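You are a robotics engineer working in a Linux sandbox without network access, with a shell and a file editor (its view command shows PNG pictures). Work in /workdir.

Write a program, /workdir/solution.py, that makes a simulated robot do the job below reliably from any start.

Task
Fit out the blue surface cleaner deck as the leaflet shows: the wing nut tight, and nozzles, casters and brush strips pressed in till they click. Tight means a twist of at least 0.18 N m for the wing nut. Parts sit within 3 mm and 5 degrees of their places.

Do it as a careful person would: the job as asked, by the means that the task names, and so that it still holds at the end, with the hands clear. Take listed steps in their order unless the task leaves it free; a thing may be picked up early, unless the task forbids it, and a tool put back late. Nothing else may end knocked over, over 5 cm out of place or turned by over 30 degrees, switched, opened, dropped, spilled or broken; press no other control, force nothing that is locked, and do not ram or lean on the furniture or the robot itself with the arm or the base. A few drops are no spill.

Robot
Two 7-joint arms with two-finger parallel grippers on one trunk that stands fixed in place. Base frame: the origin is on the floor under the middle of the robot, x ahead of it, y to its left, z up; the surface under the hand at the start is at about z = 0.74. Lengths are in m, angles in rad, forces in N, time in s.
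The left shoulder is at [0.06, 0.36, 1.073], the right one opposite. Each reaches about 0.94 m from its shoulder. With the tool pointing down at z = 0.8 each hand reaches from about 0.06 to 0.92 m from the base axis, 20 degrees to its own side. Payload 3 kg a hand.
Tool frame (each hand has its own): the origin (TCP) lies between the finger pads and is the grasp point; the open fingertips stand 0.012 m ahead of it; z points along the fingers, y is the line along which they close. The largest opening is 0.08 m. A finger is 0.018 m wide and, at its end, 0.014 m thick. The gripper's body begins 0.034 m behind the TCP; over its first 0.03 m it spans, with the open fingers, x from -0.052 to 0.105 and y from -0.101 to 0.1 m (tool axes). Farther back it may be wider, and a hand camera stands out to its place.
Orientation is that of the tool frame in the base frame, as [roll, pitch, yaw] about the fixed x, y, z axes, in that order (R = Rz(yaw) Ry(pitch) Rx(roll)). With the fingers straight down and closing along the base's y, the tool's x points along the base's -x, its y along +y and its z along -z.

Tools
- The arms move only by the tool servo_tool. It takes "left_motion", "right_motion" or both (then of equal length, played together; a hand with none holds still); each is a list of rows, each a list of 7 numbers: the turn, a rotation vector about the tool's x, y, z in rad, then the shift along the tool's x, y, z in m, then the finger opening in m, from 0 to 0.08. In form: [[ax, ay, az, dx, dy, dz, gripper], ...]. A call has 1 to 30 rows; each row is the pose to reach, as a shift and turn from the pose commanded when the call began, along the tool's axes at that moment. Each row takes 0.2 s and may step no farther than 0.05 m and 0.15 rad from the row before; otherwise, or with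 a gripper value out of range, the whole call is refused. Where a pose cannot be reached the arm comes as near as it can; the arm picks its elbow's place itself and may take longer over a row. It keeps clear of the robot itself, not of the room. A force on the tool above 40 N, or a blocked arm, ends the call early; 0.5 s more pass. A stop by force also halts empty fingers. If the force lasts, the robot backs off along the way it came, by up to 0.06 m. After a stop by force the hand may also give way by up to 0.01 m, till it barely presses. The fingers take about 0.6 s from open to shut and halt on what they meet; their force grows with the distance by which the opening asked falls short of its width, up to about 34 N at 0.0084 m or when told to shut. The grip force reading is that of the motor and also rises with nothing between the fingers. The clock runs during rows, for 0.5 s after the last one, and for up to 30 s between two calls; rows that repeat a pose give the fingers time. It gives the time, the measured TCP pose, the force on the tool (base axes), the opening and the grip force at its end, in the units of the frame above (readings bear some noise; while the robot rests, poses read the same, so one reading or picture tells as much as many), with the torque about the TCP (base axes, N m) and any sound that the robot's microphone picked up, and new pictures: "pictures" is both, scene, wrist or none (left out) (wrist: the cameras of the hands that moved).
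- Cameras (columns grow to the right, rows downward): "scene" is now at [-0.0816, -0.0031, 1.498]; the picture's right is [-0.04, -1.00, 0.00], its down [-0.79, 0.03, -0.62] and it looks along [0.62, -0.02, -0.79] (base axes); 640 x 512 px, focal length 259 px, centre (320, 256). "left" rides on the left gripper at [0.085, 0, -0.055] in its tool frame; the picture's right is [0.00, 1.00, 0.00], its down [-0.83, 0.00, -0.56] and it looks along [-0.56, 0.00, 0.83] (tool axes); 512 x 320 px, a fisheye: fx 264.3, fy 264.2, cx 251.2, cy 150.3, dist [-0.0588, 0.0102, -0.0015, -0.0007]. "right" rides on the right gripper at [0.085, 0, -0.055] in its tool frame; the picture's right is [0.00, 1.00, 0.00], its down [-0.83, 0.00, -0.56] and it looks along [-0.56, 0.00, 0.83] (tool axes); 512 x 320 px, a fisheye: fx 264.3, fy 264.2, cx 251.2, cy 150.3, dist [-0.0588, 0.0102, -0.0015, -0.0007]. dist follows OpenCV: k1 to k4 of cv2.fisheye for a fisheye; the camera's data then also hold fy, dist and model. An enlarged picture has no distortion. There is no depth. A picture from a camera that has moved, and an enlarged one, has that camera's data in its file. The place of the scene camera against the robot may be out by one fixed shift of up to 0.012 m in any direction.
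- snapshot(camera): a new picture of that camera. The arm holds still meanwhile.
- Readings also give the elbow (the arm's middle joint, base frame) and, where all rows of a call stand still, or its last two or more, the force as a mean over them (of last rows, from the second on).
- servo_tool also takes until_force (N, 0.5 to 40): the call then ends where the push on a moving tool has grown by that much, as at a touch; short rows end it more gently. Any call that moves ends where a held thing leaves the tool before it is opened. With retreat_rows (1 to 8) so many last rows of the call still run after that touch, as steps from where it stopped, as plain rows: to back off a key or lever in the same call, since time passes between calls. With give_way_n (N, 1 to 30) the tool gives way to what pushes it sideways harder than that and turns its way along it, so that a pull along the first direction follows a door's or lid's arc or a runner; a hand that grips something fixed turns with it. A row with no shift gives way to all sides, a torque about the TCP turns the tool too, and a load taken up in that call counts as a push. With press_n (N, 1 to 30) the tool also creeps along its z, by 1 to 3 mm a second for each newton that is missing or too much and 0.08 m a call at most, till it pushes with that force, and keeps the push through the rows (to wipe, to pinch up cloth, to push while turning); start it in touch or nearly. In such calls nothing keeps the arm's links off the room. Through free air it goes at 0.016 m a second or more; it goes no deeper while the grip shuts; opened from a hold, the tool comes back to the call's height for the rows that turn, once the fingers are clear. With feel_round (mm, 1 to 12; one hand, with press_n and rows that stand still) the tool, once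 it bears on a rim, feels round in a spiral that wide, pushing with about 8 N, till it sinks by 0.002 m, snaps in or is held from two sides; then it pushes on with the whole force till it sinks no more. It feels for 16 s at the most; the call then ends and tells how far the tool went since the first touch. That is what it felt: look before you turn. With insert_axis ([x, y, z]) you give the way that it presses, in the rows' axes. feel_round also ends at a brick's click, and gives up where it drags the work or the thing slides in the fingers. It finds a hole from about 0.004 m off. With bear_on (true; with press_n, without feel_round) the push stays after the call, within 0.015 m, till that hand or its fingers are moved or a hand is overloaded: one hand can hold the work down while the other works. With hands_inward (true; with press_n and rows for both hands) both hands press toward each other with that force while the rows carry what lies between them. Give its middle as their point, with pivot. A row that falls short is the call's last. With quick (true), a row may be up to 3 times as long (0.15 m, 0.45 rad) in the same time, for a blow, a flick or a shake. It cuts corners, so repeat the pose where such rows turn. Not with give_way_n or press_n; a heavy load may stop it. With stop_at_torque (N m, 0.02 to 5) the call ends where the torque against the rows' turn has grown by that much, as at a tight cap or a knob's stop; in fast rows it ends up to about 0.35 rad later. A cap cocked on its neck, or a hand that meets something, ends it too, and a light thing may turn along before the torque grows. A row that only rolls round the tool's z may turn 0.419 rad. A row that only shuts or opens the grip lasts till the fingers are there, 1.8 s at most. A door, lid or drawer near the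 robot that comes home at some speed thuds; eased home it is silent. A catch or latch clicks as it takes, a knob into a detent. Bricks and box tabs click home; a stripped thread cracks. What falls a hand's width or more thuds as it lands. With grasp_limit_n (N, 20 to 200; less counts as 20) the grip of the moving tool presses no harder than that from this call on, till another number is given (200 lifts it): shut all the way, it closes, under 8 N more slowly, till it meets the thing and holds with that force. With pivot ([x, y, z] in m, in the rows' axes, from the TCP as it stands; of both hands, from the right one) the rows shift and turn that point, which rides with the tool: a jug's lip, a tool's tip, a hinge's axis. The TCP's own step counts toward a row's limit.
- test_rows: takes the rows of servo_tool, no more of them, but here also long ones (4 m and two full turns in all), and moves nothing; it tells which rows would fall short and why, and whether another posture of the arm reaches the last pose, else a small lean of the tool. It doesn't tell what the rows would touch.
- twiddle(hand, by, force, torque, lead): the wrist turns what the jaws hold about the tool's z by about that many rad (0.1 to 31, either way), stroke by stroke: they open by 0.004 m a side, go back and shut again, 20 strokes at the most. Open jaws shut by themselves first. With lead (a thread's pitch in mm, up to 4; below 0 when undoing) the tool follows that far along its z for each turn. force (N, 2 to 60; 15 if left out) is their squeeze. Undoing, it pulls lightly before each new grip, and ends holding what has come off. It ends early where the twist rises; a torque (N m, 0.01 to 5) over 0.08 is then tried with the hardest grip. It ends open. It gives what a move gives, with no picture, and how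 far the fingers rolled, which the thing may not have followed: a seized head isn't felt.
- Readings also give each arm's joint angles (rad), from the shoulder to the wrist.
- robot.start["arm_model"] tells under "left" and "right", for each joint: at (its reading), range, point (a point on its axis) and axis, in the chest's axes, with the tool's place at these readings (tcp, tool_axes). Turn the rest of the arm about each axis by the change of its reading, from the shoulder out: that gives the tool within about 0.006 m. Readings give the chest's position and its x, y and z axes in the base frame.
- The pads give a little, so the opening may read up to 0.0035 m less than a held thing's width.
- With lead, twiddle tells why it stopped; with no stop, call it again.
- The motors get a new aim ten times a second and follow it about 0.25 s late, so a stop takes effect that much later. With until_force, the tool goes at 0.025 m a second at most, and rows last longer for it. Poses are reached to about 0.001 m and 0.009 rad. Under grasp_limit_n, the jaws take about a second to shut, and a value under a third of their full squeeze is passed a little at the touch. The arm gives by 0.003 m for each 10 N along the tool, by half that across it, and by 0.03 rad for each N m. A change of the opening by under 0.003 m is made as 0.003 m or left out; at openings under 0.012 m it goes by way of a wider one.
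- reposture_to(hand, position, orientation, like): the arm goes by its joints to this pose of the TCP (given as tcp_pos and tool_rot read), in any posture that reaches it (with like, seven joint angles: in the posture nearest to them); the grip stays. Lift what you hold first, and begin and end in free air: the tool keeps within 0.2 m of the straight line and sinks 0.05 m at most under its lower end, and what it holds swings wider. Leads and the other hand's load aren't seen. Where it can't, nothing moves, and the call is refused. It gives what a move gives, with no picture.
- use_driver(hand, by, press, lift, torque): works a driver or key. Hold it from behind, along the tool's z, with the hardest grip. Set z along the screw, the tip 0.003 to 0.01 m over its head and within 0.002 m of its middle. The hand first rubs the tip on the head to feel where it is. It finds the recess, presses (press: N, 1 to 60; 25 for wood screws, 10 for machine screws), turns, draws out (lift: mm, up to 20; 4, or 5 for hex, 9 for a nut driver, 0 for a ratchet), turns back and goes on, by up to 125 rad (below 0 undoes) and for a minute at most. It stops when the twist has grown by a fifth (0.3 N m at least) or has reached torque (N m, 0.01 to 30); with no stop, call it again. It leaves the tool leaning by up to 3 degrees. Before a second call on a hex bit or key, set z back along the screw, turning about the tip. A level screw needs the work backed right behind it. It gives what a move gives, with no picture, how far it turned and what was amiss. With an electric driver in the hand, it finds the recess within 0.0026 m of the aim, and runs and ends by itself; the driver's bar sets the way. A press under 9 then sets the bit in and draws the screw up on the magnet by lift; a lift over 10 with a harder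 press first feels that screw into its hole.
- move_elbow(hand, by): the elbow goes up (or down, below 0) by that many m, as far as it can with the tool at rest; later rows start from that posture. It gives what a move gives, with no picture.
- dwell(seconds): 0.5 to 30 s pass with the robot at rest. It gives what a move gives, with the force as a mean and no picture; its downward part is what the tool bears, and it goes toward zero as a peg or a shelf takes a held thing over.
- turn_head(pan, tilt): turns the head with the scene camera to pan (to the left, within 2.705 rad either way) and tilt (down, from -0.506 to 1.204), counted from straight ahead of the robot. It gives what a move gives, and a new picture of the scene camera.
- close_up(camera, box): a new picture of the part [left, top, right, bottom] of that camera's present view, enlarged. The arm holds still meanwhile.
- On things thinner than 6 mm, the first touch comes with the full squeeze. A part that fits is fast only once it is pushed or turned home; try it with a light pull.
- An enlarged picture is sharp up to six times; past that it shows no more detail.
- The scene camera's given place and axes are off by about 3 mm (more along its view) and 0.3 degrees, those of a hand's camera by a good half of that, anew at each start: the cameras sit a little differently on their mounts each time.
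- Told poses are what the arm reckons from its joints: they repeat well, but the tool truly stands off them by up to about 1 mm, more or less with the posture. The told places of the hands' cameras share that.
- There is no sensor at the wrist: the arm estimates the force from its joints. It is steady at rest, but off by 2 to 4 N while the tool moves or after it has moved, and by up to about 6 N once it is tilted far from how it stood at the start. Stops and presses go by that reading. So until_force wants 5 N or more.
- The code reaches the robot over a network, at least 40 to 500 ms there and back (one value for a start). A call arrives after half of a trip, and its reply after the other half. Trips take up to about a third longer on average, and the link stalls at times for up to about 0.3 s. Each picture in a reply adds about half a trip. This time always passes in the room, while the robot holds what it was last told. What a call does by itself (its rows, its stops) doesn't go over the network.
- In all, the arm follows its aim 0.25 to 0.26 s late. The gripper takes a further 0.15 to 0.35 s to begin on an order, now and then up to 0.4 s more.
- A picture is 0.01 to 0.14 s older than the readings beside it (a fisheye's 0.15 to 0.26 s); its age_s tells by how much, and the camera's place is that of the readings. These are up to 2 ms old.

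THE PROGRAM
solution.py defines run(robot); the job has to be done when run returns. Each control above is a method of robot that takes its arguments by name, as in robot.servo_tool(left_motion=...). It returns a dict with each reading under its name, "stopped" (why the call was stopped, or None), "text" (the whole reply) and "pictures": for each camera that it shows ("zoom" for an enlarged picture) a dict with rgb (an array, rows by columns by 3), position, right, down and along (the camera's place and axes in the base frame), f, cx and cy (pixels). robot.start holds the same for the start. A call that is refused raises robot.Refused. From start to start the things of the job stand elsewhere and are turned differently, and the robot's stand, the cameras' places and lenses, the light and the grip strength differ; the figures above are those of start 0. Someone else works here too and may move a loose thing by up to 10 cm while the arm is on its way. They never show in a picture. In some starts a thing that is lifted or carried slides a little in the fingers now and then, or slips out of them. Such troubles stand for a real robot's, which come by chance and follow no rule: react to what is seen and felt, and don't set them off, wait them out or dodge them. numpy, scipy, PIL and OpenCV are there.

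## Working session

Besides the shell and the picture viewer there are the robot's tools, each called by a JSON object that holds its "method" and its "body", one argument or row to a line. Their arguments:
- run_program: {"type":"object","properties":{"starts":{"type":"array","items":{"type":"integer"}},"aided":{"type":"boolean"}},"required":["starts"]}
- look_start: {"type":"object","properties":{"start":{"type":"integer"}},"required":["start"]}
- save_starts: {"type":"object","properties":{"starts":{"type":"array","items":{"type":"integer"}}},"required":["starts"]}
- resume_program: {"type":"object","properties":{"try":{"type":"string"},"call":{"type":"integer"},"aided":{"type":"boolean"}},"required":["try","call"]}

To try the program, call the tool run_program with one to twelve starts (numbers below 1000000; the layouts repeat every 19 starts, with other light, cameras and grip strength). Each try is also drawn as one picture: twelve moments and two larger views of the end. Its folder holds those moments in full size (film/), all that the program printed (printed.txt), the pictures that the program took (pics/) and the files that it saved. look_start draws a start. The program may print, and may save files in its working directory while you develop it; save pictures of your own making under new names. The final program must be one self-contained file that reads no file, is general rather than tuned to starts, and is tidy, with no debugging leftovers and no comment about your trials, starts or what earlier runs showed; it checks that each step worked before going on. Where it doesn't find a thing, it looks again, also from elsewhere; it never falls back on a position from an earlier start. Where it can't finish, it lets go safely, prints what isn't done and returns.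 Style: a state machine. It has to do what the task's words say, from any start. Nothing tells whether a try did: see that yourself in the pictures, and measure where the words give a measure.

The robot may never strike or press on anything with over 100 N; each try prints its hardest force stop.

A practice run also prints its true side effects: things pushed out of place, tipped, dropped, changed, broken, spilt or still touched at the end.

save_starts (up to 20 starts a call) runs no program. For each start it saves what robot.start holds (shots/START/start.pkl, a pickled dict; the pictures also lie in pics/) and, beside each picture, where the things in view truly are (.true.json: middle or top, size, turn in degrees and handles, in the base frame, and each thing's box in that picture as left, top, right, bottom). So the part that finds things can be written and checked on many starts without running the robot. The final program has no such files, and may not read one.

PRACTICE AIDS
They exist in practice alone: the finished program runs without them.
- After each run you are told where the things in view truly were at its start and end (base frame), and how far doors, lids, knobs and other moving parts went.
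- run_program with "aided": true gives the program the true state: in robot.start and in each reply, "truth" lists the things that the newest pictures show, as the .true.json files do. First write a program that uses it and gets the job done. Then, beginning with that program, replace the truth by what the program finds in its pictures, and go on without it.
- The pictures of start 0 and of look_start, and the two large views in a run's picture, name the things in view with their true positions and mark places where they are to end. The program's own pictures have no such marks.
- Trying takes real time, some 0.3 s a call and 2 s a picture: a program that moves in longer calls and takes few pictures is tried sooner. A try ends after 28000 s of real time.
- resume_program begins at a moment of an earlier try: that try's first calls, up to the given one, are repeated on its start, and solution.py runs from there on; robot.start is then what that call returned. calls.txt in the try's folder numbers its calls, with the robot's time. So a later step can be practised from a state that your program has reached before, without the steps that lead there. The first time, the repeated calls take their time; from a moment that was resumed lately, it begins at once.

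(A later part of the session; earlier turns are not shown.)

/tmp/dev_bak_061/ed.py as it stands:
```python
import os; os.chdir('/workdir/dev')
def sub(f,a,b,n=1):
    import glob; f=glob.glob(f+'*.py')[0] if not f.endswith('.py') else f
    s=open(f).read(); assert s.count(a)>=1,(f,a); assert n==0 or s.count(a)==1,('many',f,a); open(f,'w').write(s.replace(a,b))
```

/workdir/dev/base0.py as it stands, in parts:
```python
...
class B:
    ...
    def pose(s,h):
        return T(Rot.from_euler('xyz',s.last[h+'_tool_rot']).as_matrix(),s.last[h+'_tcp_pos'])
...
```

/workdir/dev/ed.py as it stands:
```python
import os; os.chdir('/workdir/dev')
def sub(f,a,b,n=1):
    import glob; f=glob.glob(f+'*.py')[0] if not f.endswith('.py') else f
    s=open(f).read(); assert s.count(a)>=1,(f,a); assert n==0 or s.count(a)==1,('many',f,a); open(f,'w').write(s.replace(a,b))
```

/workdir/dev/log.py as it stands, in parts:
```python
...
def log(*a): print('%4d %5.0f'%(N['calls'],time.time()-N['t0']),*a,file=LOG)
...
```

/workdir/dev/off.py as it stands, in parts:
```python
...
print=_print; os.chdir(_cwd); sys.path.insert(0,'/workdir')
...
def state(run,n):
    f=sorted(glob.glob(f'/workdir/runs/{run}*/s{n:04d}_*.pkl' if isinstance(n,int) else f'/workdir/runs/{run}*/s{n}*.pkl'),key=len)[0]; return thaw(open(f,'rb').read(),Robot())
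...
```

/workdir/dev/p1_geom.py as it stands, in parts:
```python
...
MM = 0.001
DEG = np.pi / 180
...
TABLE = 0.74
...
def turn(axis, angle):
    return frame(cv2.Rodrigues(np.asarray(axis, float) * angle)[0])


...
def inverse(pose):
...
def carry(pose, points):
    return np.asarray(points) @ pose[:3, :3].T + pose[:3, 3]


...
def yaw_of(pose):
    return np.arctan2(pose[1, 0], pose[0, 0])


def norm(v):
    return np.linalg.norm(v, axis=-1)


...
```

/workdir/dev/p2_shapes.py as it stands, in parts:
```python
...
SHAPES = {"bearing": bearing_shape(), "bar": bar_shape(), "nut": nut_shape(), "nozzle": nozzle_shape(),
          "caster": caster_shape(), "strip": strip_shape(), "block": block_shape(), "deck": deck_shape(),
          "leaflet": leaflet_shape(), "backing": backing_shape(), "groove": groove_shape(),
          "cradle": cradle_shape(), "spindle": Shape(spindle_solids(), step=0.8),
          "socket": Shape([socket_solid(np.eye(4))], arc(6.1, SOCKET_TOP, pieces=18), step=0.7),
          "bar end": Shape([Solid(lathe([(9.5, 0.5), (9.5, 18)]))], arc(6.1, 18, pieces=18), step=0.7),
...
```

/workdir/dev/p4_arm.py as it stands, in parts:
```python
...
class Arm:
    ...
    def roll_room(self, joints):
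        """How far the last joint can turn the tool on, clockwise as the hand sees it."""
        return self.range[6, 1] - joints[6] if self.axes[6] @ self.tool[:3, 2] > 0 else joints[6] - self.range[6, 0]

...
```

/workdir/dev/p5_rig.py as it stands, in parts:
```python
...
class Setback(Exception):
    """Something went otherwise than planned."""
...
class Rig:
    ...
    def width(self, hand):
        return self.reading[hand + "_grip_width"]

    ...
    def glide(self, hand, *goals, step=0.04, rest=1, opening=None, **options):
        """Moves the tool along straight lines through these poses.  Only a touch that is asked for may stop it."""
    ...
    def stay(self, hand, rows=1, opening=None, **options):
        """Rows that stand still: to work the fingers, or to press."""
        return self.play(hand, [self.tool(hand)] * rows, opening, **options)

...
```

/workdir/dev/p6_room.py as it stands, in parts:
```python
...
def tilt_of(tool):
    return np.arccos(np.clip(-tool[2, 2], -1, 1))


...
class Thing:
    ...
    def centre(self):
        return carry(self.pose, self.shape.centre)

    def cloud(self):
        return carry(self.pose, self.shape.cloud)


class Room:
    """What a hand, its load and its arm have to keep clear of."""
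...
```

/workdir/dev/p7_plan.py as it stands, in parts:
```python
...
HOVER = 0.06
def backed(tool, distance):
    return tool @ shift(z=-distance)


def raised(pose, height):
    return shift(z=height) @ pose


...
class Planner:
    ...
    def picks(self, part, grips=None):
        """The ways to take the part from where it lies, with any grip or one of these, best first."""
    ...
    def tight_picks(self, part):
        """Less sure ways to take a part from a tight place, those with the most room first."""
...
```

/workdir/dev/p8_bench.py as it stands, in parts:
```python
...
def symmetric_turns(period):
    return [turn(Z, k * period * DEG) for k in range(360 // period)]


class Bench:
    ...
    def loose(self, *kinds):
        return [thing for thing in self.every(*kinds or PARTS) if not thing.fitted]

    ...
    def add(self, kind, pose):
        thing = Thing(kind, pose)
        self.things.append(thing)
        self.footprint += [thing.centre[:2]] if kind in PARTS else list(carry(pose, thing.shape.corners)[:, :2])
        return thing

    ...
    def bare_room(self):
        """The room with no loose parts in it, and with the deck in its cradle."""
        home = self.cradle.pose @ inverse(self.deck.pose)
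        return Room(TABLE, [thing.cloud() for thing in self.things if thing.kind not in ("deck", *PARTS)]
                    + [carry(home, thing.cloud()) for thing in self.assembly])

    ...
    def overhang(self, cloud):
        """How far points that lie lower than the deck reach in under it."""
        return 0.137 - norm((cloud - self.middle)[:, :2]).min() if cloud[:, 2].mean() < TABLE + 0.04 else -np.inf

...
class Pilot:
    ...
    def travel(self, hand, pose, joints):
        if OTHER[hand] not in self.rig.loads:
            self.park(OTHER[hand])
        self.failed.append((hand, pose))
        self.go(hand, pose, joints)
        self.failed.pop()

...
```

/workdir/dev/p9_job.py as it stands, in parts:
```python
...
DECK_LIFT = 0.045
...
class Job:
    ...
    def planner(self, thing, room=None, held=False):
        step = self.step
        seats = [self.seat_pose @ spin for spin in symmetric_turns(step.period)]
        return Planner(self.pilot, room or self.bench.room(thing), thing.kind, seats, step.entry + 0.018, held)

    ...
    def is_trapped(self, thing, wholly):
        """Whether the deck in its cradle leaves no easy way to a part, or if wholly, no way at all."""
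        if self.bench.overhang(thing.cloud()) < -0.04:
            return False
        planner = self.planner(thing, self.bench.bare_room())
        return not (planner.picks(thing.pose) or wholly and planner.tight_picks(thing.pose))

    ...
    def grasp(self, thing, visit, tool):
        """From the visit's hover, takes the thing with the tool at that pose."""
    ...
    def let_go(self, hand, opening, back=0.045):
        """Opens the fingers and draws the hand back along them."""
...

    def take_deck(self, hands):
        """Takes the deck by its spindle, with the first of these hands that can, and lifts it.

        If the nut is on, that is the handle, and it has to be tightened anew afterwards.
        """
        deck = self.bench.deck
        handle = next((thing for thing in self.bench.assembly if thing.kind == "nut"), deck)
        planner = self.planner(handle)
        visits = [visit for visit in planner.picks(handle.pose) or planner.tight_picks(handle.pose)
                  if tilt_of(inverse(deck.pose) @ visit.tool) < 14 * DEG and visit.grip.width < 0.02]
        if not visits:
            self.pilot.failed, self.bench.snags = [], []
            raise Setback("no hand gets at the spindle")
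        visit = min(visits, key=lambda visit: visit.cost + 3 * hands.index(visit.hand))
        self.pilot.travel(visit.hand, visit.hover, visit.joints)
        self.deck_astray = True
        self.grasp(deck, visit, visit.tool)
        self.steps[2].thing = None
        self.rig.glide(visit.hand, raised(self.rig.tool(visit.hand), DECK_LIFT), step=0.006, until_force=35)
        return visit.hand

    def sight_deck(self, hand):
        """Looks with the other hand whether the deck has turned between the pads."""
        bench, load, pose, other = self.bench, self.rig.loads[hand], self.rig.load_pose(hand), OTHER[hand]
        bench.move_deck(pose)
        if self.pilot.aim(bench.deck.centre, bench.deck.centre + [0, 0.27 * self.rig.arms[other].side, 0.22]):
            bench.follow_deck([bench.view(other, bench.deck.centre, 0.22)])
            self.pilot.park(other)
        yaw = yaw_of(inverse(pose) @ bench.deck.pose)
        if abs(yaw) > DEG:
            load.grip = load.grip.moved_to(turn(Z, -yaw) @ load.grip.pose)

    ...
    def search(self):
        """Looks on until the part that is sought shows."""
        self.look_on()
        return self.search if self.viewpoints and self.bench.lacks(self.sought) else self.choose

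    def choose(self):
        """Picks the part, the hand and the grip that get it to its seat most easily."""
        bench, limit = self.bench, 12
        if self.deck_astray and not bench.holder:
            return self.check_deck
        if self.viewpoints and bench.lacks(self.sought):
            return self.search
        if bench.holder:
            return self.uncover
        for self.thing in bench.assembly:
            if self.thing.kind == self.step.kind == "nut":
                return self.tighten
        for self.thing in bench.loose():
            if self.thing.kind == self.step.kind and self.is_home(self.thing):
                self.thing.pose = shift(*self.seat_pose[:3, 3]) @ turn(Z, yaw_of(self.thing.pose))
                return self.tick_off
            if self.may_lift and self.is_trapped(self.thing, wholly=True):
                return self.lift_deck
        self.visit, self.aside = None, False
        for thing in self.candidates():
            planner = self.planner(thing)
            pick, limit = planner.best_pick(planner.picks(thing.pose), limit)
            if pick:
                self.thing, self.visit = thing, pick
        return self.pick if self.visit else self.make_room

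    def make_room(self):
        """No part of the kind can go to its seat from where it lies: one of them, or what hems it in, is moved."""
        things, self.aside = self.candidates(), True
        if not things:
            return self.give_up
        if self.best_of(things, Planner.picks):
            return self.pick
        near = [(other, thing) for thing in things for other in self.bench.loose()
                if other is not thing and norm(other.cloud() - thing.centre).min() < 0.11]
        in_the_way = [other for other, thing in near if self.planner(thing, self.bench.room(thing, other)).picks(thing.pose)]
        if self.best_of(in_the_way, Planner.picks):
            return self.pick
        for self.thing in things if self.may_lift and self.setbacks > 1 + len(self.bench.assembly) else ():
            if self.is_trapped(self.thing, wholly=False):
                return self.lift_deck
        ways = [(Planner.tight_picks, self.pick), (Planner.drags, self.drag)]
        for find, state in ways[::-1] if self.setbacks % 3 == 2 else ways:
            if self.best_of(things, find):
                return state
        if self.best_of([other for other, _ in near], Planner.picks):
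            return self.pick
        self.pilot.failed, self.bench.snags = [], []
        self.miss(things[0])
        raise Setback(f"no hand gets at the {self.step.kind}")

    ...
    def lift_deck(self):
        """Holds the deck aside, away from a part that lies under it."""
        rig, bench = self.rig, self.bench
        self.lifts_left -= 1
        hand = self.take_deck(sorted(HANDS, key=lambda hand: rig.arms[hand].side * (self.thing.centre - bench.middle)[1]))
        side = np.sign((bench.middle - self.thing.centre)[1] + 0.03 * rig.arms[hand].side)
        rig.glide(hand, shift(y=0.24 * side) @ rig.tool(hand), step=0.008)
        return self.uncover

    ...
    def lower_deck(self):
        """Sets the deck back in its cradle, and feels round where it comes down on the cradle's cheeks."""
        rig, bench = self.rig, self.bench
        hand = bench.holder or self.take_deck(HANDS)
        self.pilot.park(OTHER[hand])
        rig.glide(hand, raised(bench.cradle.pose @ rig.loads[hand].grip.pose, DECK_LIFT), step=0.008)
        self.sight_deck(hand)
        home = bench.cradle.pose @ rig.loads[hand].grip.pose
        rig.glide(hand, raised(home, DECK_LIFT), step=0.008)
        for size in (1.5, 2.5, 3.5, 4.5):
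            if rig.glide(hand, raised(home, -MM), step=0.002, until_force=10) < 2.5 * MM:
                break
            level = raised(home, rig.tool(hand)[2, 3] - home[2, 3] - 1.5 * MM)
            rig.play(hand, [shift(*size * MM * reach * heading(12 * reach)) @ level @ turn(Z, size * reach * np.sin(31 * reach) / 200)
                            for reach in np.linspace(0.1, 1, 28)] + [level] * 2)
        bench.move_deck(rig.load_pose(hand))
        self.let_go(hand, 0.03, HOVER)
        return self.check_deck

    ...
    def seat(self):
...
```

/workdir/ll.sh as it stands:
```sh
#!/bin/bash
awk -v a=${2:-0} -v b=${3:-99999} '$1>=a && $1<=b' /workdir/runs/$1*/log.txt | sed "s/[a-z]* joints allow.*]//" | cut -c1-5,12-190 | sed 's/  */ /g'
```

```bash
cd /workdir; ./ll.sh 065_start513 439 700 | cut -c1-170 | grep -v "== \(choose\|recover\|route\)\| aim \|view [0-9]* $" | awk '!/repos/' | awk '{ if ($0 ~ /servo/ && $0 ~ /w 0.0(79|80|8 )/) next; print }' | head -110
```

```text
 439 == pick caster right tilt 1 cost 3.0 at [0.557, -0.241, 0.762] spot [5.0, 0.0, 29.0] w 36 aside
 440 ## pick: the deck has slipped out of the left hand
 440 == check_deck
 443 servo l dt 2.3 [0.5164, 0.0678, 0.9804] F [1.6, -0.1, -0.7] Tz -0.11 w 0.0 j7 -2.569 
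 445 servo l dt 1.0 [0.4991, 0.1243, 1.1163] F [1.2, -0.4, -1.7] Tz 0.05 w 0.0 j7 -1.306 
 452 view 452 deck 0.78/0.78/0.98 [0.508 0.051 0.813]
 452 == lower_deck
 459 servo r dt 1.7 [0.5087, 0.0504, 0.8613] F [0.8, 0.3, -0.6] Tz -0.02 w 0.0308 j7 1.056 
 460 servo r {'until_force': 10} dt 1.6 [0.5085, 0.0504, 0.8402] F [1.1, -1.6, 0.9] Tz 0.16 w 0.0308 j7 1.059 
 461 servo r dt 1.4 [0.5087, 0.0516, 0.8402] F [0.4, -1.5, 2.8] Tz 0.34 w 0.0141 j7 1.058 
 461 - deck [0.508 0.051 0.812]
 462 servo r {'until_force': 35} dt 2.6 [0.5087, 0.0505, 0.8843] F [0.4, -0.8, -18.0] Tz -0.02 w 0.0135 j7 1.051 
 463 servo r dt 3.8 [0.5159, -0.068, 0.8785] F [1.1, 1.1, -19.5] Tz 0.01 w 0.0135 j7 0.614 
 466 view 466 deck 0.41/0.41/0.84 [ 0.513 -0.074 0.847]
 467 ## lower_deck: the deck has slipped out of the right hand
 467 == check_deck
 468 servo r dt 2.2 [0.5165, -0.0681, 0.9767] F [1.6, 0.7, -1.1] Tz 0.1 w 0.0 j7 0.585 
 469 servo r dt 1.3 [0.5159, -0.0647, 0.9789] F [1.4, 0.6, -0.5] Tz 0.0 w 0.0 j7 0.59 
 472 servo r dt 1.0 [0.2998, -0.68, 1.08] F [-0.4, 1.9, -0.2] Tz 0.04 w 0.0 j7 -0.92 
 481 servo r dt 1.0 [0.4966, -0.1226, 1.1205] F [0.3, -0.7, 1.1] Tz 0.0 w 0.0 j7 -1.361 
 483 view 483 deck 0.50/0.50/0.98 [ 0.513 -0.054 0.809]
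 483 == lower_deck
 486 servo r dt 1.6 [0.5152, -0.0556, 0.8596] F [1.1, -0.7, 0.7] Tz -0.01 w 0.031 j7 -2.19 
 487 servo r {'until_force': 10} dt 1.7 [0.5146, -0.0546, 0.8368] F [0.4, 0.4, 0.9] Tz 0.11 w 0.031 j7 -2.178 
 488 servo r dt 1.2 [0.5164, -0.0548, 0.8392] F [2.1, -1.0, 6.1] Tz -0.05 w 0.0 j7 -2.18 
 489 servo r dt 1.6 [0.5163, -0.0545, 0.839] F [0.4, -0.5, 0.4] Tz -0.01 w 0.031 j7 -2.176 
 490 servo r dt 1.7 [0.5166, -0.055, 0.8971] F [0.3, 1.1, -0.8] Tz -0.12 w 0.031 j7 -2.187 
 490 ## lower_deck: the fingers did not get hold of the deck
 490 == check_deck
 491 servo r dt 1.9 [0.516, -0.0546, 0.9795] F [1.0, -0.4, 0.6] Tz -0.05 w 0.031 j7 -2.189 
 493 servo r dt 1.0 [0.4791, 0.0168, 1.0697] F [0.9, 0.1, 0.4] Tz -0.28 w 0.031 j7 -2.56 
 508 view 508 deck 0.61/0.61/0.93 [ 0.518 -0.053 0.802]
 508 == lower_deck
 512 servo r dt 1.6 [0.5189, -0.0551, 0.852] F [1.0, -0.4, 1.3] Tz -0.01 w 0.031 j7 0.881 
 513 servo r {'until_force': 10} dt 1.7 [0.5182, -0.0545, 0.8298] F [1.4, 1.2, 0.9] Tz 0.17 w 0.031 j7 0.881 
 514 servo r dt 1.0 [0.5182, -0.0548, 0.8299] F [1.0, 0.1, 0.9] Tz 0.15 w 0.0138 j7 0.88 
 514 - deck [ 0.518 -0.053 0.802]
 515 servo r {'until_force': 35} dt 1.3 [0.5188, -0.0544, 0.8523] F [0.5, -0.3, 0.8] Tz -0.05 w 0.0 j7 0.885 stopped in row 4 (right hand): the held thing left the tool; 
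 515 ## lower_deck: the deck has slipped out of the right hand
 515 == check_deck
 516 servo r dt 2.6 [0.5192, -0.055, 0.9803] F [1.2, 0.2, 1.1] Tz -0.04 w 0.0 j7 0.899 
 518 servo r dt 1.0 [0.5379, 0.0047, 1.0904] F [1.2, -0.5, 0.3] Tz 0.04 w 0.0 j7 1.539 
 524 view 524 deck 0.50/0.50/0.99 [ 0.518 -0.054 0.798]
 524 == lower_deck
 527 servo r dt 1.6 [0.5194, -0.0577, 0.8486] F [1.0, 0.1, -0.6] Tz -0.11 w 0.031 j7 1.454 
 528 servo r {'until_force': 10} dt 1.8 [0.519, -0.0558, 0.8263] F [0.9, -0.6, 1.2] Tz -0.02 w 0.031 j7 1.459 
 529 servo r dt 1.2 [0.5174, -0.0564, 0.8249] F [-2.5, -2.2, 0.0] Tz 0.18 w 0.0143 j7 1.463 
 529 - deck [ 0.518 -0.054 0.799]
 530 servo r {'until_force': 35} dt 2.6 [0.5186, -0.0559, 0.8703] F [0.8, -0.1, -19.1] Tz -0.11 w 0.0138 j7 1.473 
 531 servo r dt 4.1 [0.5163, -0.0706, 0.8779] F [1.5, 0.9, -19.9] Tz 0.01 w 0.0135 j7 0.677 
 534 view 534 deck 0.36/0.36/0.85 [ 0.519 -0.08 0.826]
 537 servo r dt 1.0 [0.5154, -0.0704, 0.8763] F [1.7, 0.3, -19.6] Tz 0.05 w 0.0135 j7 0.686 
 538 servo r {'until_force': 10} dt 5.4 [0.5156, -0.0705, 0.836] F [0.2, 0.7, -17.0] Tz 0.02 w 0.0136 j7 0.717 stopped in row 24 (right hand): the force on the tool chang
 539 servo r dt 6.6 [0.5163, -0.0707, 0.8364] F [1.4, -1.6, -9.9] Tz 0.04 w 0.0136 j7 0.714 
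 540 servo r {'until_force': 10} dt 1.2 [0.5156, -0.071, 0.8363] F [0.3, 0.7, -15.9] Tz 0.14 w 0.0135 j7 0.71 stopped in row 3 (right hand): the force on the tool changed
 541 servo r dt 6.7 [0.5163, -0.0698, 0.837] F [0.9, -2.5, -11.1] Tz 0.03 w 0.0135 j7 0.703 
 542 servo r {'until_force': 10} dt 1.3 [0.5151, -0.0704, 0.837] F [-1.6, -1.3, -15.2] Tz 0.08 w 0.0135 j7 0.71 stopped in row 4 (right hand): the force on the tool chang
 543 servo r dt 6.6 [0.5168, -0.0699, 0.8376] F [-0.8, -0.1, -13.2] Tz -0.01 w 0.0135 j7 0.709 
 544 servo r {'until_force': 10} dt 1.4 [0.5162, -0.0701, 0.8376] F [-1.1, 0.4, -16.7] Tz -0.01 w 0.0135 j7 0.707 stopped in row 4 (right hand): the force on the tool cha
 545 servo r dt 4.2 [0.5195, -0.0662, 0.8443] F [0.8, 0.4, 2.0] Tz 0.06 w 0.0 j7 0.719 stopped in row 18 (right hand): the held thing left the tool; the commanded pose is
 545 ## lower_deck: the deck has slipped out of the right hand
 545 == check_deck
 546 servo r dt 2.6 [0.5194, -0.0665, 0.9796] F [1.0, 1.3, 0.7] Tz 0.02 w 0.0 j7 0.642 
 548 servo r dt 1.0 [0.5391, -0.008, 1.0831] F [1.0, 0.9, -1.4] Tz 0.11 w 0.0 j7 1.538 
 554 view 554 deck 0.51/0.51/0.93 [ 0.522 -0.073 0.815]
 554 == lower_deck
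 557 servo r dt 1.7 [0.5175, -0.0725, 0.8646] F [1.4, -0.7, 0.3] Tz 0.08 w 0.0314 j7 0.684 
 558 servo r {'until_force': 10} dt 1.6 [0.5188, -0.0723, 0.8431] F [0.0, 0.9, 0.3] Tz 0.11 w 0.0314 j7 0.686 
 559 servo r dt 1.2 [0.5195, -0.0721, 0.8443] F [1.0, 1.2, 2.5] Tz 0.05 w 0.0 j7 0.686 
 560 servo r dt 1.2 [0.5195, -0.0722, 0.8432] F [-0.5, 1.3, -0.2] Tz 0.04 w 0.031 j7 0.686 
 561 servo r dt 1.6 [0.5136, -0.0724, 0.9027] F [1.7, 0.1, -0.5] Tz -0.14 w 0.031 j7 0.686 
 561 ## lower_deck: the fingers did not get hold of the deck
 561 == check_deck
 562 servo r dt 1.8 [0.5136, -0.0727, 0.9805] F [0.2, 0.4, 0.0] Tz -0.06 w 0.031 j7 0.675 
 564 servo r dt 1.0 [0.5406, -0.016, 1.0805] F [-0.2, 0.3, -0.1] Tz 0.21 w 0.031 j7 1.529 
 570 view 570 deck 0.52/0.52/0.89 [ 0.522 -0.073 0.815]
 570 == lower_deck
 574 servo r dt 1.6 [0.5184, -0.0721, 0.8651] F [2.6, 1.2, -0.8] Tz -0.04 w 0.031 j7 -2.379 
 575 servo r {'until_force': 10} dt 1.7 [0.5199, -0.0722, 0.8418] F [2.1, 1.6, -0.3] Tz -0.05 w 0.031 j7 -2.368 
 576 servo r dt 1.8 [0.5198, -0.0718, 0.8443] F [2.0, 0.8, 0.1] Tz -0.02 w 0.0 j7 -2.368 stopped in row 1 (right hand): the held thing left the tool; the commanded pose i
 577 servo r dt 1.2 [0.5197, -0.0718, 0.8442] F [2.0, 1.0, -0.4] Tz -0.01 w 0.031 j7 -2.368 
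 578 servo r dt 1.6 [0.5156, -0.0717, 0.9037] F [0.1, 0.3, 1.2] Tz -0.15 w 0.031 j7 -2.414 
 578 ## lower_deck: the fingers did not get hold of the deck
 578 == check_deck
 579 servo r dt 1.8 [0.5152, -0.0719, 0.98] F [1.6, 1.4, 1.9] Tz -0.03 w 0.031 j7 -2.468 
 581 servo r dt 1.0 [0.4883, -0.0023, 1.0754] F [0.0, -0.8, 1.9] Tz 0.01 w 0.031 j7 -2.615 
 596 view 596 deck 0.49/0.49/0.94 [ 0.521 -0.077 0.812]
 596 == give_up
 596 == finish mem ['294080', '294080']
 596 ## not done: nut, caster, strip, strip, strip, strip
 598 end clock 1387.2
```

```bash
cd /workdir; grep -n "def nut_shape" -A14 dev/p2_shapes.py; sed -n 110,193p dev/p6_room.py; grep -l "== lift_deck" runs/0[4-6]*/log.txt | while read f; do echo $f $(grep -c "== lift_deck" $f) $(grep -c "deck has slipped" $f) $(grep -A12 "== lift_deck" $f | grep "until_force': 35" | grep -o "F \[.*w [0-9.]*" | head -2); done
```

```text
27:def nut_shape():
28-    wing = np.array([(6, 1.5), (12.2, 2.5), (20, 13), (19.1, 20), (13.3, 20), (6, 9.6)])
29-    solids = [Solid(plate(wing * [side, 1], (-2.2, 2.2)), painted=True) for side in (-1, 1)]
30-    hub = Solid(lathe([(7, 0), (7.5, 0.5), (7.5, 10.5), (7, 11)]), painted=True)
31-    return Shape([hub] + solids, arc(4.2, 11, pieces=18) + arc(4.2, 0, (0, -1), pieces=18), step=0.7, spacing=2)
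32-
33-
34-def nozzle_shape():
35-    return Shape([Solid(lathe([(10.6, 0), (10.6, 12), (8.4, 14)]), painted=True),
36-                  Solid(lathe([(3.5, -13), (4.5, -12), (4.5, 0.5)], 24)),
37-                  Solid(lathe([(4.2, 13), (4.2, 14.5)], 24))], step=0.7, spacing=2)
38-
39-
40-def caster_shape():
41-    hub = shift(5, 0, 29) @ ALONG_Y
        return ~(near | (balls[..., 2] < self.table + LINK_RADIUS + 0.01)).any(axis=-1)


# ---------------------------------------------------------------- ways to hold the parts

PAD = cuboid((-8.9, 8.9), (0,), (-6.2, 12.2)) * MM


class Grip:
    """The tool's pose in a part's frame.  Only a fitting grip may put the part in its place.

    A grip that leans has its pads aslant by that angle, until the part tips as they shut on it.
    """

    def __init__(self, pose, spot, width, cost, fitting, lean=0.0):
        self.pose, self.spot, self.width, self.cost, self.fitting, self.lean = pose, spot, width, cost, fitting, lean

    def moved_to(self, pose):
        return Grip(pose, self.spot, self.width, self.cost, self.fitting, self.lean)

    def leaning(self, angle):
        """The grip with the hand's back leant outward by that angle from a strip's curve."""
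        pose = turn_about(self.spot, (angle - self.lean) * unit(np.cross(Z, self.spot))) @ self.pose
        return Grip(pose, self.spot, self.width, self.cost + 4 * (angle - self.lean), False, angle)

    @property
    def awkwardness(self):
        """What speaks against fitting the part with this grip."""
        return self.cost + 2 * (tilt_of(self.pose) / (30 * DEG)) ** 2


def grips_at(spot, closings, width, cost, fitting=False, low=-99, high=99, step=15):
    """Grips that close on the spot along these lines, from all sides, with the pads between low and high in z."""
    grips = []
    for closing in closings:
        first = -Z if abs(closing[2]) < 0.9 else X
        first = unit(first - closing * (first @ closing))
        for pitch in np.arange(0, 360, step) * DEG:
            along = spins(closing, pitch) @ first
            for across in (closing, -closing):
                rot = np.column_stack([np.cross(across, along), across, along])
                heights = PAD @ rot[2] / MM
                tcp = np.array([*spot[:2], np.clip(spot[2], low - heights.min(), high - heights.max())])
                grips.append(Grip(frame(rot, tcp * MM), np.array(spot) * MM, width * MM, cost,
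                                  fitting and along[2] < -0.65))
    return grips


def all_round(count):
    return [heading(k * np.pi / count) for k in range(count)]


def strip_end(grip):
    """The end of a strip that lies on the hand camera's side, in the strip's frame."""
    return STRIP_RADIUS * MM * heading(np.sign(grip.pose[1, 0]) * STRIP_HALF) + 8 * MM * Z


def strip_grips(angle):
    """A strip is fitted from near its middle, with one of its ends in the hand camera's view."""
    way = heading(angle * DEG)
    grips = [grip for low, cost in ((16, 0), (25, 0.6))
             for grip in grips_at(way * STRIP_RADIUS + (low + 4) * Z, [way], 8, cost + abs(angle) / 22, abs(angle) == 11, low)]
    for grip in grips:
        x, _, z = carry(inverse(grip.pose), strip_end(grip)) / MM - [85, 0, -55]
        grip.fitting &= bool(x < -0.15 * z)
    grips += [grip.leaning(lean * DEG) for grip in grips for lean in (15, 28) if tilt_of(grip.pose) < 20 * DEG]
    return grips + grips_at(way * STRIP_RADIUS + 18 * Z, [Z], 37, 2 + abs(angle) / 20)


GRIPS = {
    "bearing": grips_at((0, 0, 5), all_round(12), 32, 0, True, low=1.2),
    "bar": (grips_at((0, 0, 8), [Y], 26, 0, True, low=1.5)
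            + [grip for x in (-50, 50) for grip in grips_at((x, 0, 8), [Y, Z], 12, 2)]),
    "nut": (grips_at((0, 0, 8), [Y], 15, 0, True, low=4) + grips_at((0, 0, 16), [X], 40, 0.3, True, step=7.5)
            + grips_at((0, 0, 7), [Z], 15, 1.5)),
    "nozzle": (grips_at((0, 0, 7), all_round(6), 21.2, 0, True, low=2)
               + grips_at((0, 0, -7), all_round(6), 9, 0, high=-1.5) + grips_at((0, 0, 0.7), [Z], 27.5, 1.5)),
    "caster": (grips_at((0, 0, 27), [Y], 23.4, 0, True) + grips_at((5, 0, 29), [X], 36, 0.7, True)
               + grips_at((0, 0, -10), all_round(6), 10, 0, high=-1.5) + grips_at((2, 0, 14.5), [Z], 65, 2)
               + [grip for angle in (-45, -22, 22) for grip in grips_at((5, 0, 29), [spins(Y, angle * DEG) @ X], 36, 1.5)]),
    "strip": [grip for angle in (0, -11, 11, -22, 22, -33, 33) for grip in strip_grips(angle)],
    "deck": (grips_at((0, 0, 70), [Y], 8.4, 0, low=62, step=360)
             + grips_at((0, 0, 83), all_round(2), 6, 20, low=78.2, step=360)),
}
runs/043_start16/log.txt 1 0 F [0.0, -0.6, -16.4] Tz 0.02 w 0.0083
runs/043_start17/log.txt 1 0 F [-0.2, -0.7, -16.6] Tz 0.1 w 0.0084
runs/044_start16/log.txt 13 0
runs/045_start16/log.txt 2 0 F [0.2, 0.7, -16.1] Tz 0.09 w 0.0083
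runs/046_start3/log.txt 2 0 F [-1.3, -0.8, -17.8] Tz 0.02 w 0.0055 F [-2.1, 0.2, -19.2] Tz -0.18 w 0.0141
runs/047_start3/log.txt 2 4 F [-1.0, -0.2, -17.5] Tz -0.06 w 0.0055 F [1.6, -0.2, -17.9] Tz -0.16 w 0.0141
runs/048_start3/log.txt 2 5 F [-0.3, -0.9, -19.7] Tz -0.17 w 0.0141 F [-0.5, -0.6, -21.2] Tz -0.09 w 0.0141
runs/049_start25/log.txt 1 0 F [-0.4, -1.8, -14.0] Tz -0.08 w 0.0084
runs/053_start35/log.txt 1 0 F [-0.9, 0.7, -14.4] Tz -0.08 w 0.0083
runs/055_start36/log.txt 1 0 F [1.1, 0.5, -15.0] Tz 0.03 w 0.0084
runs/055_start39/log.txt 2 0 F [0.6, 0.3, -17.7] Tz 0.05 w 0.0051
runs/062_start510/log.txt 1 0 F [0.4, -2.2, -16.0] Tz 0.02 w 0.0084
runs/064_start511/log.txt 1 0 F [-2.1, 0.6, -14.8] Tz -0.11 w 0.0084
runs/064_start513/log.txt 1 1 F [1.2, -0.1, -19.9] Tz 0.0 w 0.0135
```

```bash
cd /workdir; cat dev/off.py; cat > /tmp/st2.py <<'E'
import glob,re,collections
for f in sorted(glob.glob('/workdir/runs/0[4-6]*/log.txt')):
    if f[14:17]<'049': continue
    L=open(f).read().splitlines(); s=int(f.split('start')[1].split('/')[0]); prev=''
    for i,l in enumerate(L):
        m=re.search(r'== (pick|drag) (\w+) (\w+) tilt (\d+) cost ([\d.]+) at (\[.*?\]) .* w (\d+)',l)
        if m and (float(m.group(5))>=3 or m.group(7)=='65') and 'aside' in l or '== drag' in l:
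            nxt=next(x for x in L[i+1:] if '==' in x or '##' in x)
            print(s%19,f[14:17],s,l[l.index('=='):][:75],'->',nxt[12:].strip()[:45])
E
python /tmp/st2.py | sort -n
```

```text
import glob,os,sys,pickle,time
_cwd=os.getcwd(); os.makedirs('/tmp/off',exist_ok=True); os.chdir('/tmp/off')
for _f in sorted(glob.glob('/workdir/dev/p[0-9]*.py')): exec(compile(open(_f).read(),_f,'exec'))
_src=open('/workdir/dev/log.py').read()
exec(_src[:_src.index('@wrap(Fit')]); exec(_src[_src.index('class P('):_src.index('STATES=')])
print=_print; os.chdir(_cwd); sys.path.insert(0,'/workdir')
from mont import mont
class Robot:
    class Refused(Exception): pass
def state(run,n):
    f=sorted(glob.glob(f'/workdir/runs/{run}*/s{n:04d}_*.pkl' if isinstance(n,int) else f'/workdir/runs/{run}*/s{n}*.pkl'),key=len)[0]; return thaw(open(f,'rb').read(),Robot())
def getview(run,n):
    d=pickle.load(open(glob.glob(f'/workdir/runs/{run}*/v{n:04d}.pkl')[0],'rb')); d['rgb']=cv2.imdecode(d['png'],1)
    v=View(d,d['pose'],[(SHAPES[s] if isinstance(s,str) else hand_shape(s),p) for s,p in d['screens']]); v.fits=d['fits']; return v
0 050 38 == pick caster right tilt 16 cost 2.8 at [0.566, -0.244, 0.763] spot [2.0,  -> = lay_down
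0 064 513 == pick caster right tilt 1 cost 3.0 at [0.557, -0.241, 0.762] spot [5.0, 0 -> # pick: the deck has slipped out of the left 
0 064 513 == pick caster right tilt 14 cost 2.6 at [0.565, -0.243, 0.764] spot [2.0,  -> # pick: the fingers did not get hold of the c
0 065 513 == pick caster right tilt 1 cost 3.0 at [0.557, -0.241, 0.762] spot [5.0, 0 -> # pick: the deck has slipped out of the left 
1 064 514 == pick caster left tilt 14 cost 2.5 at [0.381, -0.192, 0.755] spot [2.0, 0 -> = lay_down
2 050 40 == pick caster right tilt 29 cost 2.5 at [0.538, -0.288, 0.756] spot [2.0,  -> = lay_down
2 050 40 == pick nozzle left tilt 48 cost 3.7 at [0.333, -0.195, 0.763] spot [0.0, 0 -> = lay_down
2 050 40 == pick nozzle right tilt 20 cost 3.5 at [0.333, -0.205, 0.758] spot [0.0,  -> # pick: the right arm finds no clear way
2 050 40 == pick nozzle right tilt 21 cost 3.6 at [0.333, -0.206, 0.757] spot [0.0,  -> # pick: the right arm finds no clear way
2 050 40 == pick strip right tilt 27 cost 4.1 at [0.43, 0.088, 0.778] spot [128.0, 0 -> = lay_down
3 051 22 == pick strip left tilt 31 cost 4.2 at [0.555, 0.085, 0.778] spot [128.0, 0 -> = lay_down
4 050 42 == pick caster right tilt 29 cost 3.4 at [0.918, -0.309, 0.756] spot [2.0,  -> = lay_down
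4 050 42 == pick strip left tilt 28 cost 4.0 at [0.655, 0.139, 0.779] spot [128.0, 0 -> = lay_down
5 049 24 == pick caster right tilt 17 cost 2.1 at [0.486, -0.558, 0.755] spot [2.0,  -> = lay_down
5 050 43 == pick caster right tilt 29 cost 2.5 at [0.489, -0.295, 0.756] spot [2.0,  -> = lay_down
5 050 43 == pick strip left tilt 31 cost 4.6 at [0.565, 0.079, 0.778] spot [126.0, - -> = lay_down
6 049 25 == pick caster right tilt 21 cost 6.3 at [0.676, -0.186, 0.764] spot [5.0,  -> = lay_down
6 050 44 == pick caster right tilt 0 cost 2.0 at [0.661, -0.357, 0.753] spot [2.0, 0 -> = lay_down
6 050 44 == pick caster right tilt 19 cost 5.5 at [0.674, -0.186, 0.764] spot [5.0,  -> = lay_down
6 050 44 == pick strip left tilt 32 cost 3.9 at [0.707, 0.183, 0.78] spot [128.0, 0. -> = lay_down
7 049 26 == pick caster right tilt 16 cost 2.5 at [0.391, -0.207, 0.759] spot [2.0,  -> = lay_down
7 049 26 == pick strip left tilt 45 cost 5.2 at [0.322, 0.194, 0.78] spot [119.0, 48 -> # pick: the left arm finds no clear way
7 049 26 == pick strip right tilt 45 cost 6.2 at [0.298, 0.188, 0.771] spot [107.0,  -> = lay_down
7 055 45 == drag -> = choose
7 055 45 == pick caster right tilt 33 cost 2.4 at [0.388, -0.203, 0.764] spot [2.0,  -> = lay_down
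7 055 45 == pick strip left tilt 2 cost 3.7 at [0.493, 0.052, 0.834] spot [107.0, 70 -> = lay_down
7 055 45 == pick strip right tilt 0 cost 7.5 at [0.421, -0.074, 0.813] spot [107.0,  -> = lay_down
7 056 45 == pick caster right tilt 32 cost 2.3 at [0.389, -0.204, 0.763] spot [2.0,  -> = lay_down
7 056 45 == pick strip right tilt 45 cost 6.2 at [0.297, 0.186, 0.771] spot [107.0,  -> = lay_down
7 061 501 == pick caster right tilt 31 cost 2.5 at [0.39, -0.202, 0.764] spot [2.0, 0 -> = lay_down
7 061 501 == pick strip left tilt 45 cost 5.2 at [0.321, 0.195, 0.78] spot [119.0, 48 -> # pick: the left arm finds no clear way
7 061 501 == pick strip right tilt 45 cost 6.2 at [0.297, 0.188, 0.771] spot [107.0,  -> = lay_down
8 051 27 == pick bearing right tilt 29 cost 5.3 at [0.579, -0.21, 0.757] spot [0.0,  -> # pick: the bearing lies otherwise than it se
8 051 27 == pick strip left tilt 27 cost 4.0 at [0.589, 0.153, 0.779] spot [128.0, 0 -> # pick: the fingers did not get hold of the s
8 051 27 == pick strip left tilt 28 cost 4.6 at [0.554, 0.145, 0.779] spot [126.0, 2 -> = lay_down
8 058 46 == pick bearing right tilt 29 cost 4.6 at [0.577, -0.211, 0.756] spot [0.0, -> = lay_down
8 058 46 == pick strip left tilt 27 cost 4.0 at [0.577, 0.151, 0.779] spot [128.0, 0 -> = lay_down
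9 051 28 == pick caster right tilt 25 cost 2.1 at [0.497, -0.183, 0.765] spot [2.0,  -> = lay_down
9 051 28 == pick strip left tilt 28 cost 4.1 at [0.563, 0.194, 0.779] spot [128.0, 0 -> = lay_down
9 058 47 == drag -> = choose
9 058 47 == pick strip left tilt 28 cost 4.0 at [0.563, 0.196, 0.779] spot [128.0, 0 -> = lay_down
10 051 29 == pick caster right tilt 24 cost 2.1 at [0.522, -0.239, 0.765] spot [2.0,  -> = lay_down
10 058 48 == pick caster right tilt 25 cost 2.1 at [0.522, -0.238, 0.765] spot [2.0,  -> = lay_down
11 052 30 == pick caster right tilt 12 cost 2.1 at [0.774, -0.058, 0.764] spot [2.0,  -> = lay_down
11 058 49 == pick caster right tilt 9 cost 2.1 at [0.775, -0.059, 0.763] spot [2.0, 0 -> = lay_down
11 061 505 == pick caster right tilt 8 cost 2.3 at [0.765, -0.061, 0.762] spot [2.0, 0 -> = lay_down
12 052 31 == pick bearing right tilt 47 cost 3.9 at [0.385, -0.019, 0.756] spot [0.0, -> = lay_down
12 053 31 == pick bearing right tilt 47 cost 3.9 at [0.385, -0.019, 0.756] spot [0.0, -> = lay_down
12 053 31 == pick strip left tilt 31 cost 4.1 at [0.519, 0.139, 0.779] spot [128.0, 0 -> = lay_down
12 059 50 == pick bearing right tilt 49 cost 5.6 at [0.386, -0.018, 0.757] spot [0.0, -> = lay_down
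12 059 50 == pick strip left tilt 30 cost 4.2 at [0.518, 0.139, 0.779] spot [128.0, 0 -> = lay_down
12 061 506 == pick bearing right tilt 49 cost 6.1 at [0.387, -0.021, 0.757] spot [0.0, -> = lay_down
12 061 506 == pick strip left tilt 30 cost 4.2 at [0.517, 0.14, 0.779] spot [128.0, 0. -> # pick: the fingers did not get hold of the s
13 052 32 == pick strip left tilt 30 cost 4.2 at [0.534, 0.19, 0.779] spot [128.0, 0. -> = lay_down
13 059 51 == pick strip left tilt 30 cost 4.2 at [0.535, 0.19, 0.779] spot [128.0, 0. -> = lay_down
13 062 526 == pick strip left tilt 30 cost 4.2 at [0.532, 0.19, 0.779] spot [128.0, 0. -> = lay_down
14 056 33 == pick strip left tilt 30 cost 3.7 at [0.372, 0.181, 0.771] spot [107.0, - -> = lay_down
14 059 52 == pick strip left tilt 30 cost 3.7 at [0.372, 0.183, 0.771] spot [107.0, - -> = lay_down
14 062 527 == pick strip left tilt 30 cost 3.7 at [0.372, 0.182, 0.771] spot [107.0, - -> = lay_down
15 053 34 == pick caster right tilt 31 cost 3.4 at [0.446, -0.191, 0.756] spot [2.0,  -> = lay_down
15 054 34 == drag -> = choose
15 056 34 == pick caster right tilt 31 cost 3.4 at [0.445, -0.192, 0.756] spot [2.0,  -> = lay_down
15 056 34 == pick strip left tilt 30 cost 4.7 at [0.528, 0.188, 0.778] spot [126.0, 2 -> = lay_down
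15 059 53 == pick caster right tilt 31 cost 4.1 at [0.448, -0.192, 0.756] spot [2.0,  -> = lay_down
15 059 53 == pick strip left tilt 30 cost 4.2 at [0.57, 0.19, 0.779] spot [128.0, 0.0 -> = lay_down
15 062 509 == pick caster right tilt 31 cost 4.1 at [0.447, -0.19, 0.756] spot [2.0, 0 -> = lay_down
15 062 509 == pick strip left tilt 30 cost 4.8 at [0.533, 0.191, 0.778] spot [126.0, 2 -> = lay_down
16 053 35 == pick nozzle right tilt 30 cost 3.0 at [0.883, -0.272, 0.756] spot [0.0,  -> = lay_down
16 053 35 == pick strip left tilt 26 cost 3.9 at [0.653, 0.153, 0.778] spot [128.0, 0 -> = lay_down
17 064 511 == pick caster left tilt 31 cost 3.0 at [0.339, -0.143, 0.756] spot [2.0, 0 -> = lay_down
17 064 511 == pick caster right tilt 22 cost 2.1 at [0.691, -0.162, 0.764] spot [2.0,  -> = lay_down
17 064 511 == pick strip left tilt 28 cost 4.0 at [0.523, 0.154, 0.779] spot [128.0, 0 -> = lay_down
18 055 37 == drag -> = choose
18 055 37 == drag -> = choose
18 055 37 == pick nozzle left tilt 18 cost 3.6 at [0.624, 0.069, 0.762] spot [0.0, 0. -> = lay_down
18 055 37 == pick strip left tilt 30 cost 4.4 at [0.447, 0.194, 0.778] spot [128.0, 0 -> = lay_down
18 055 37 == pick strip left tilt 4 cost 3.1 at [0.407, 0.017, 0.814] spot [119.0, -4 -> # pick: the fingers did not get hold of the s
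18 055 37 == pick strip right tilt 11 cost 3.2 at [0.565, -0.223, 0.804] spot [128.0, -> = lay_down
18 055 37 == pick strip right tilt 12 cost 3.5 at [0.401, -0.061, 0.813] spot [119.0, -> # pick: the fingers did not get hold of the s
18 064 512 == pick strip left tilt 30 cost 4.4 at [0.45, 0.193, 0.778] spot [128.0, 0. -> = lay_down
```

```bash
cd /workdir; cat > /tmp/aw.py <<'E'
exec(open('/workdir/dev/off.py').read())
import glob,time
seen=set()
for d in sorted(glob.glob('/workdir/runs/0[5-6]*'),reverse=True):
    s=int(d.split('start')[1]); F=sorted(glob.glob(d+'/s*_choose.pkl'))
    if s%19 in seen or not F or int(F[0].split('/')[-1][1:5])>130: continue
    seen.add(s%19); j=state(d.split('/')[-1],F[0].split('/')[-1][1:-4]); b=j.bench; out=[]
    for t in b.loose():
        if b.overhang(t.cloud())<-0.07: continue
        bare=b.bare_room()
        extra=[carry(b.deck.pose@st.seat@sp,SHAPES['caster'].cloud) for st in j.steps if st.kind=='caster' for sp in symmetric_turns(360)]
        full=Room(TABLE,[bare.cloud]+extra) if t.kind in('caster','strip') else bare
        r=[]
        for room in (bare,full):
            P=j.planner(t,room).picks(t.pose); r.append((len([p for p in P if p.grip.cost<2]),len(P)))
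        if min(x[0] for x in r)<3: out.append((t.kind,t.centre.round(2).tolist(),round(b.overhang(t.cloud()),3),r))
    print(s%19,d[-12:],out,flush=True)
E
time python /tmp/aw.py 2>&1 | sed 's/np.float64//g' | sort -n
```

```text
0 064_start513 [('strip', [0.41, 0.12, 0.76], (-0.023), [(20, 34), (2, 4)]), ('caster', [0.7, -0.17, 0.75], (-0.042), [(3, 3), (0, 0)]), ('caster', [0.56, -0.25, 0.75], (-0.025), [(0, 0), (0, 0)])]
1 064_start514 [('caster', [0.38, -0.19, 0.75], (-0.028), [(0, 4), (0, 4)])]
2 /050_start40 [('strip', [0.44, 0.07, 0.76], (-0.043), [(0, 0), (0, 0)]), ('caster', [0.54, -0.29, 0.75], (-0.017), [(0, 1), (0, 1)]), ('nozzle', [0.34, -0.2, 0.75], (-0.044), [(0, 0), (0, 0)])]
3 /051_start22 [('strip', [0.56, 0.06, 0.76], (-0.038), [(0, 0), (0, 0)])]
4 /050_start42 [('strip', [0.66, 0.12, 0.76], (-0.022), [(0, 0), (0, 0)])]
5 /050_start43 [('strip', [0.54, 0.06, 0.76], (-0.032), [(0, 0), (0, 0)]), ('caster', [0.49, -0.29, 0.75], (-0.018), [(0, 1), (0, 1)])]
6 /050_start44 [('strip', [0.71, 0.16, 0.76], (-0.025), [(0, 0), (0, 0)]), ('caster', [0.69, -0.2, 0.75], (-0.015), [(0, 0), (0, 0)])]
7 061_start501 [('caster', [0.65, -0.08, 0.75], (-0.03), [(4, 4), (2, 2)]), ('caster', [0.39, -0.2, 0.75], (-0.032), [(0, 0), (0, 0)])]
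8 /058_start46 [('strip', [0.58, 0.13, 0.76], (-0.045), [(0, 0), (0, 0)]), ('nut', [0.44, -0.1, 0.75], (-0.025), [(0, 0), (0, 0)]), ('bearing', [0.58, -0.21, 0.74], (0.007), [(0, 0), (0, 0)])]
9 /058_start47 [('strip', [0.56, 0.17, 0.76], (-0.033), [(0, 0), (0, 0)]), ('caster', [0.42, -0.19, 0.75], (-0.034), [(1, 5), (1, 3)]), ('caster', [0.5, -0.19, 0.75], (-0.01), [(0, 2), (0, 2)])]
10 /058_start48 [('caster', [0.52, -0.24, 0.75], (-0.015), [(0, 0), (0, 0)])]
11 061_start505 [('caster', [0.77, -0.06, 0.75], (-0.044), [(0, 0), (0, 0)])]
12 061_start506 [('strip', [0.52, 0.12, 0.76], (-0.048), [(0, 0), (0, 0)]), ('nozzle', [0.59, -0.24, 0.75], (-0.04), [(1, 1), (1, 1)]), ('bearing', [0.39, -0.02, 0.74], (0.019), [(0, 0), (0, 0)])]
13 062_start526 [('strip', [0.53, 0.17, 0.76], (-0.041), [(0, 0), (0, 0)]), ('nut', [0.74, -0.12, 0.75], (-0.049), [(0, 0), (0, 0)])]
14 062_start527 []
15 062_start509 [('strip', [0.56, 0.17, 0.76], (-0.037), [(0, 0), (0, 0)]), ('caster', [0.44, -0.19, 0.75], (-0.055), [(0, 4), (0, 2)])]
16 062_start510 [('caster', [0.69, -0.24, 0.75], (-0.018), [(4, 4), (2, 2)]), ('strip', [0.65, 0.13, 0.76], (-0.045), [(0, 0), (0, 0)]), ('bearing', [0.75, -0.07, 0.74], (0.014), [(0, 0), (0, 0)])]
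17 064_start511 [('strip', [0.53, 0.13, 0.76], (-0.056), [(0, 0), (0, 0)]), ('caster', [0.69, -0.16, 0.75], (-0.043), [(0, 1), (0, 0)]), ('caster', [0.34, -0.14, 0.75], (-0.029), [(0, 6), (0, 4)]), ('nozzle', [0.45, -0.24, 0.75], (-0.037), [(0, 0), (0, 0)]), ('bearing', [0.51, -0.17, 0.74], (0.048), [(0, 0), (0, 0)])]
18 064_start512 [('strip', [0.45, 0.17, 0.76], (-0.053), [(0, 0), (0, 0)])]
real	3m10.344s
user	3m10.374s
sys	0m0.150s
```

```bash
cd /workdir/dev; python - <<'E'
from ed import *
s=open('p9_job.py').read()
a=s.index('    def take_deck(self, hands):'); b=s.index('    def sight_deck(self, hand):')
new='''    def ease_nut(self, visit, nut, angle):
        """Turns the wing nut back by that angle, which leaves its wings between the fingers at the visit's pose."""
        rig, hand, tool = self.rig, visit.hand, backed(visit.tool, 0.0185)
        self.steps[2].thing = None
        rig.glide(hand, visit.hover @ turn(Z, angle), opening=visit.opening)
        if rig.glide(hand, tool @ turn(Z, angle), until_force=10) > 2.5 * MM:
            raise Setback("the fingers do not get round the wing nut")
        rig.stay(hand, opening=0)
        try:
            rig.glide(hand, tool, step=0.01)
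            nut.pose = nut.pose @ turn(Z, angle)
        finally:
            rig.stay(hand, opening=visit.opening)

    def take_deck(self, hands):
        """Takes the deck by its spindle, with the first of these hands that can, and lifts it.

        If the nut is on, the handle is the bar's hub; the nut is eased for that, and tightened anew afterwards.
        """
        deck, arms = self.bench.deck, self.rig.arms
        nuts = [thing for thing in self.bench.assembly if thing.kind == "nut"]
        handle = self.steps[1].thing if nuts else deck
        angle = (yaw_of(inverse(nuts[0].pose) @ handle.pose) + 0.2) % np.pi - 0.2 if nuts else 0
        planner = self.planner(handle, self.bench.room(handle, *nuts))
        visits = [visit for visit in planner.picks(handle.pose) or planner.tight_picks(handle.pose)
                  if tilt_of(inverse(deck.pose) @ visit.tool) < 14 * DEG and norm(visit.grip.spot[:2]) < MM]
        if not visits:
            self.pilot.failed, self.bench.snags = [], []
            raise Setback("no hand gets at the spindle")
        visit = min(visits, key=lambda visit: visit.cost + 3 * hands.index(visit.hand)
                    + 9 * (arms[visit.hand].roll_room(visit.joints) < angle))
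        self.pilot.travel(visit.hand, visit.hover, visit.joints)
        self.deck_astray = True
        if angle > 0.2:
            self.ease_nut(visit, nuts[0], angle)
        self.grasp(deck, visit, visit.tool)
        self.steps[2].thing = None
        self.rig.glide(visit.hand, raised(self.rig.tool(visit.hand), DECK_LIFT), step=0.006, until_force=35)
        return visit.hand

'''
open('p9_job.py','w').write(s[:a]+new+s[b:])
sub('p9','''        self.let_go(hand, 0.03, HOVER)
        return self.check_deck''','''        self.let_go(hand, rig.width(hand) + 0.02, HOVER)
        return self.check_deck''')
sub('p9','''            if self.may_lift and self.is_trapped(self.thing, wholly=True):''','''            if self.may_lift and not self.steps[1].thing and self.is_trapped(self.thing, wholly=True):''')
sub('p9','self.may_lift and self.setbacks > 1 + len(self.bench.assembly) else ()','self.may_lift and self.setbacks > 1 + min(len(self.bench.assembly), 5) else ()')
sub('p9','        self.lifts_left -= 1\n','        self.lifts_left, self.setbacks = self.lifts_left - 1, 0\n')
E
cat > /tmp/t1.py <<'E'
exec(open('/workdir/dev/off.py').read())
j=state('064_start513','0427_choose'); j.rig.clicked=False; b=j.bench
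t=b.loose('caster')[0]; print(t.centre,j.setbacks,len(j.pilot.failed),len(b.snags))
for nm in('picks','tight_picks','drags'):
    t0=time.time(); r=getattr(j.planner(t),nm)(t.pose); print(nm,len(r),[round(x.cost,1) for x in r[:4]],round(time.time()-t0,1))
j.pilot.failed=[]
print('tight, no failed',len(j.planner(t).tight_picks(t.pose)))
nut=[x for x in b.assembly if x.kind=='nut'][0]; bar=j.steps[1].thing
print('angle',np.degrees((yaw_of(inverse(nut.pose)@bar.pose)+.2)%np.pi-.2),np.degrees(yaw_of(nut.pose)),np.degrees(yaw_of(bar.pose)))
P=j.planner(bar,b.room(bar,nut)); V=P.picks(bar.pose)
for v in V:
    if tilt_of(v.tool)<14*DEG and norm(v.grip.spot[:2])<MM: print(v.hand,v.tool[:3,3].round(4),round(v.cost,2),v.opening,v.grip.width,round(j.rig.arms[v.hand].roll_room(v.joints),2))
print(len(V))
E
python /tmp/t1.py
```

```text
[ 0.571 -0.255  0.752] 1 1 0
picks 0 [] 1.7
tight_picks 0 [] 11.9
drags 0 [] 8.2
tight, no failed 0
angle 91.26661553544662 179.08273103416067 90.34934656960729
right [ 0.515 -0.069  0.815] 0.0 0.042 0.026000000000000002 3.08
left [ 0.515 -0.069  0.815] 0.01 0.042 0.026000000000000002 2.93
right [ 0.515 -0.069  0.815] 0.52 0.042 0.026000000000000002 0.32
left [ 0.515 -0.069  0.815] 0.57 0.042 0.026000000000000002 0.34
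44
```

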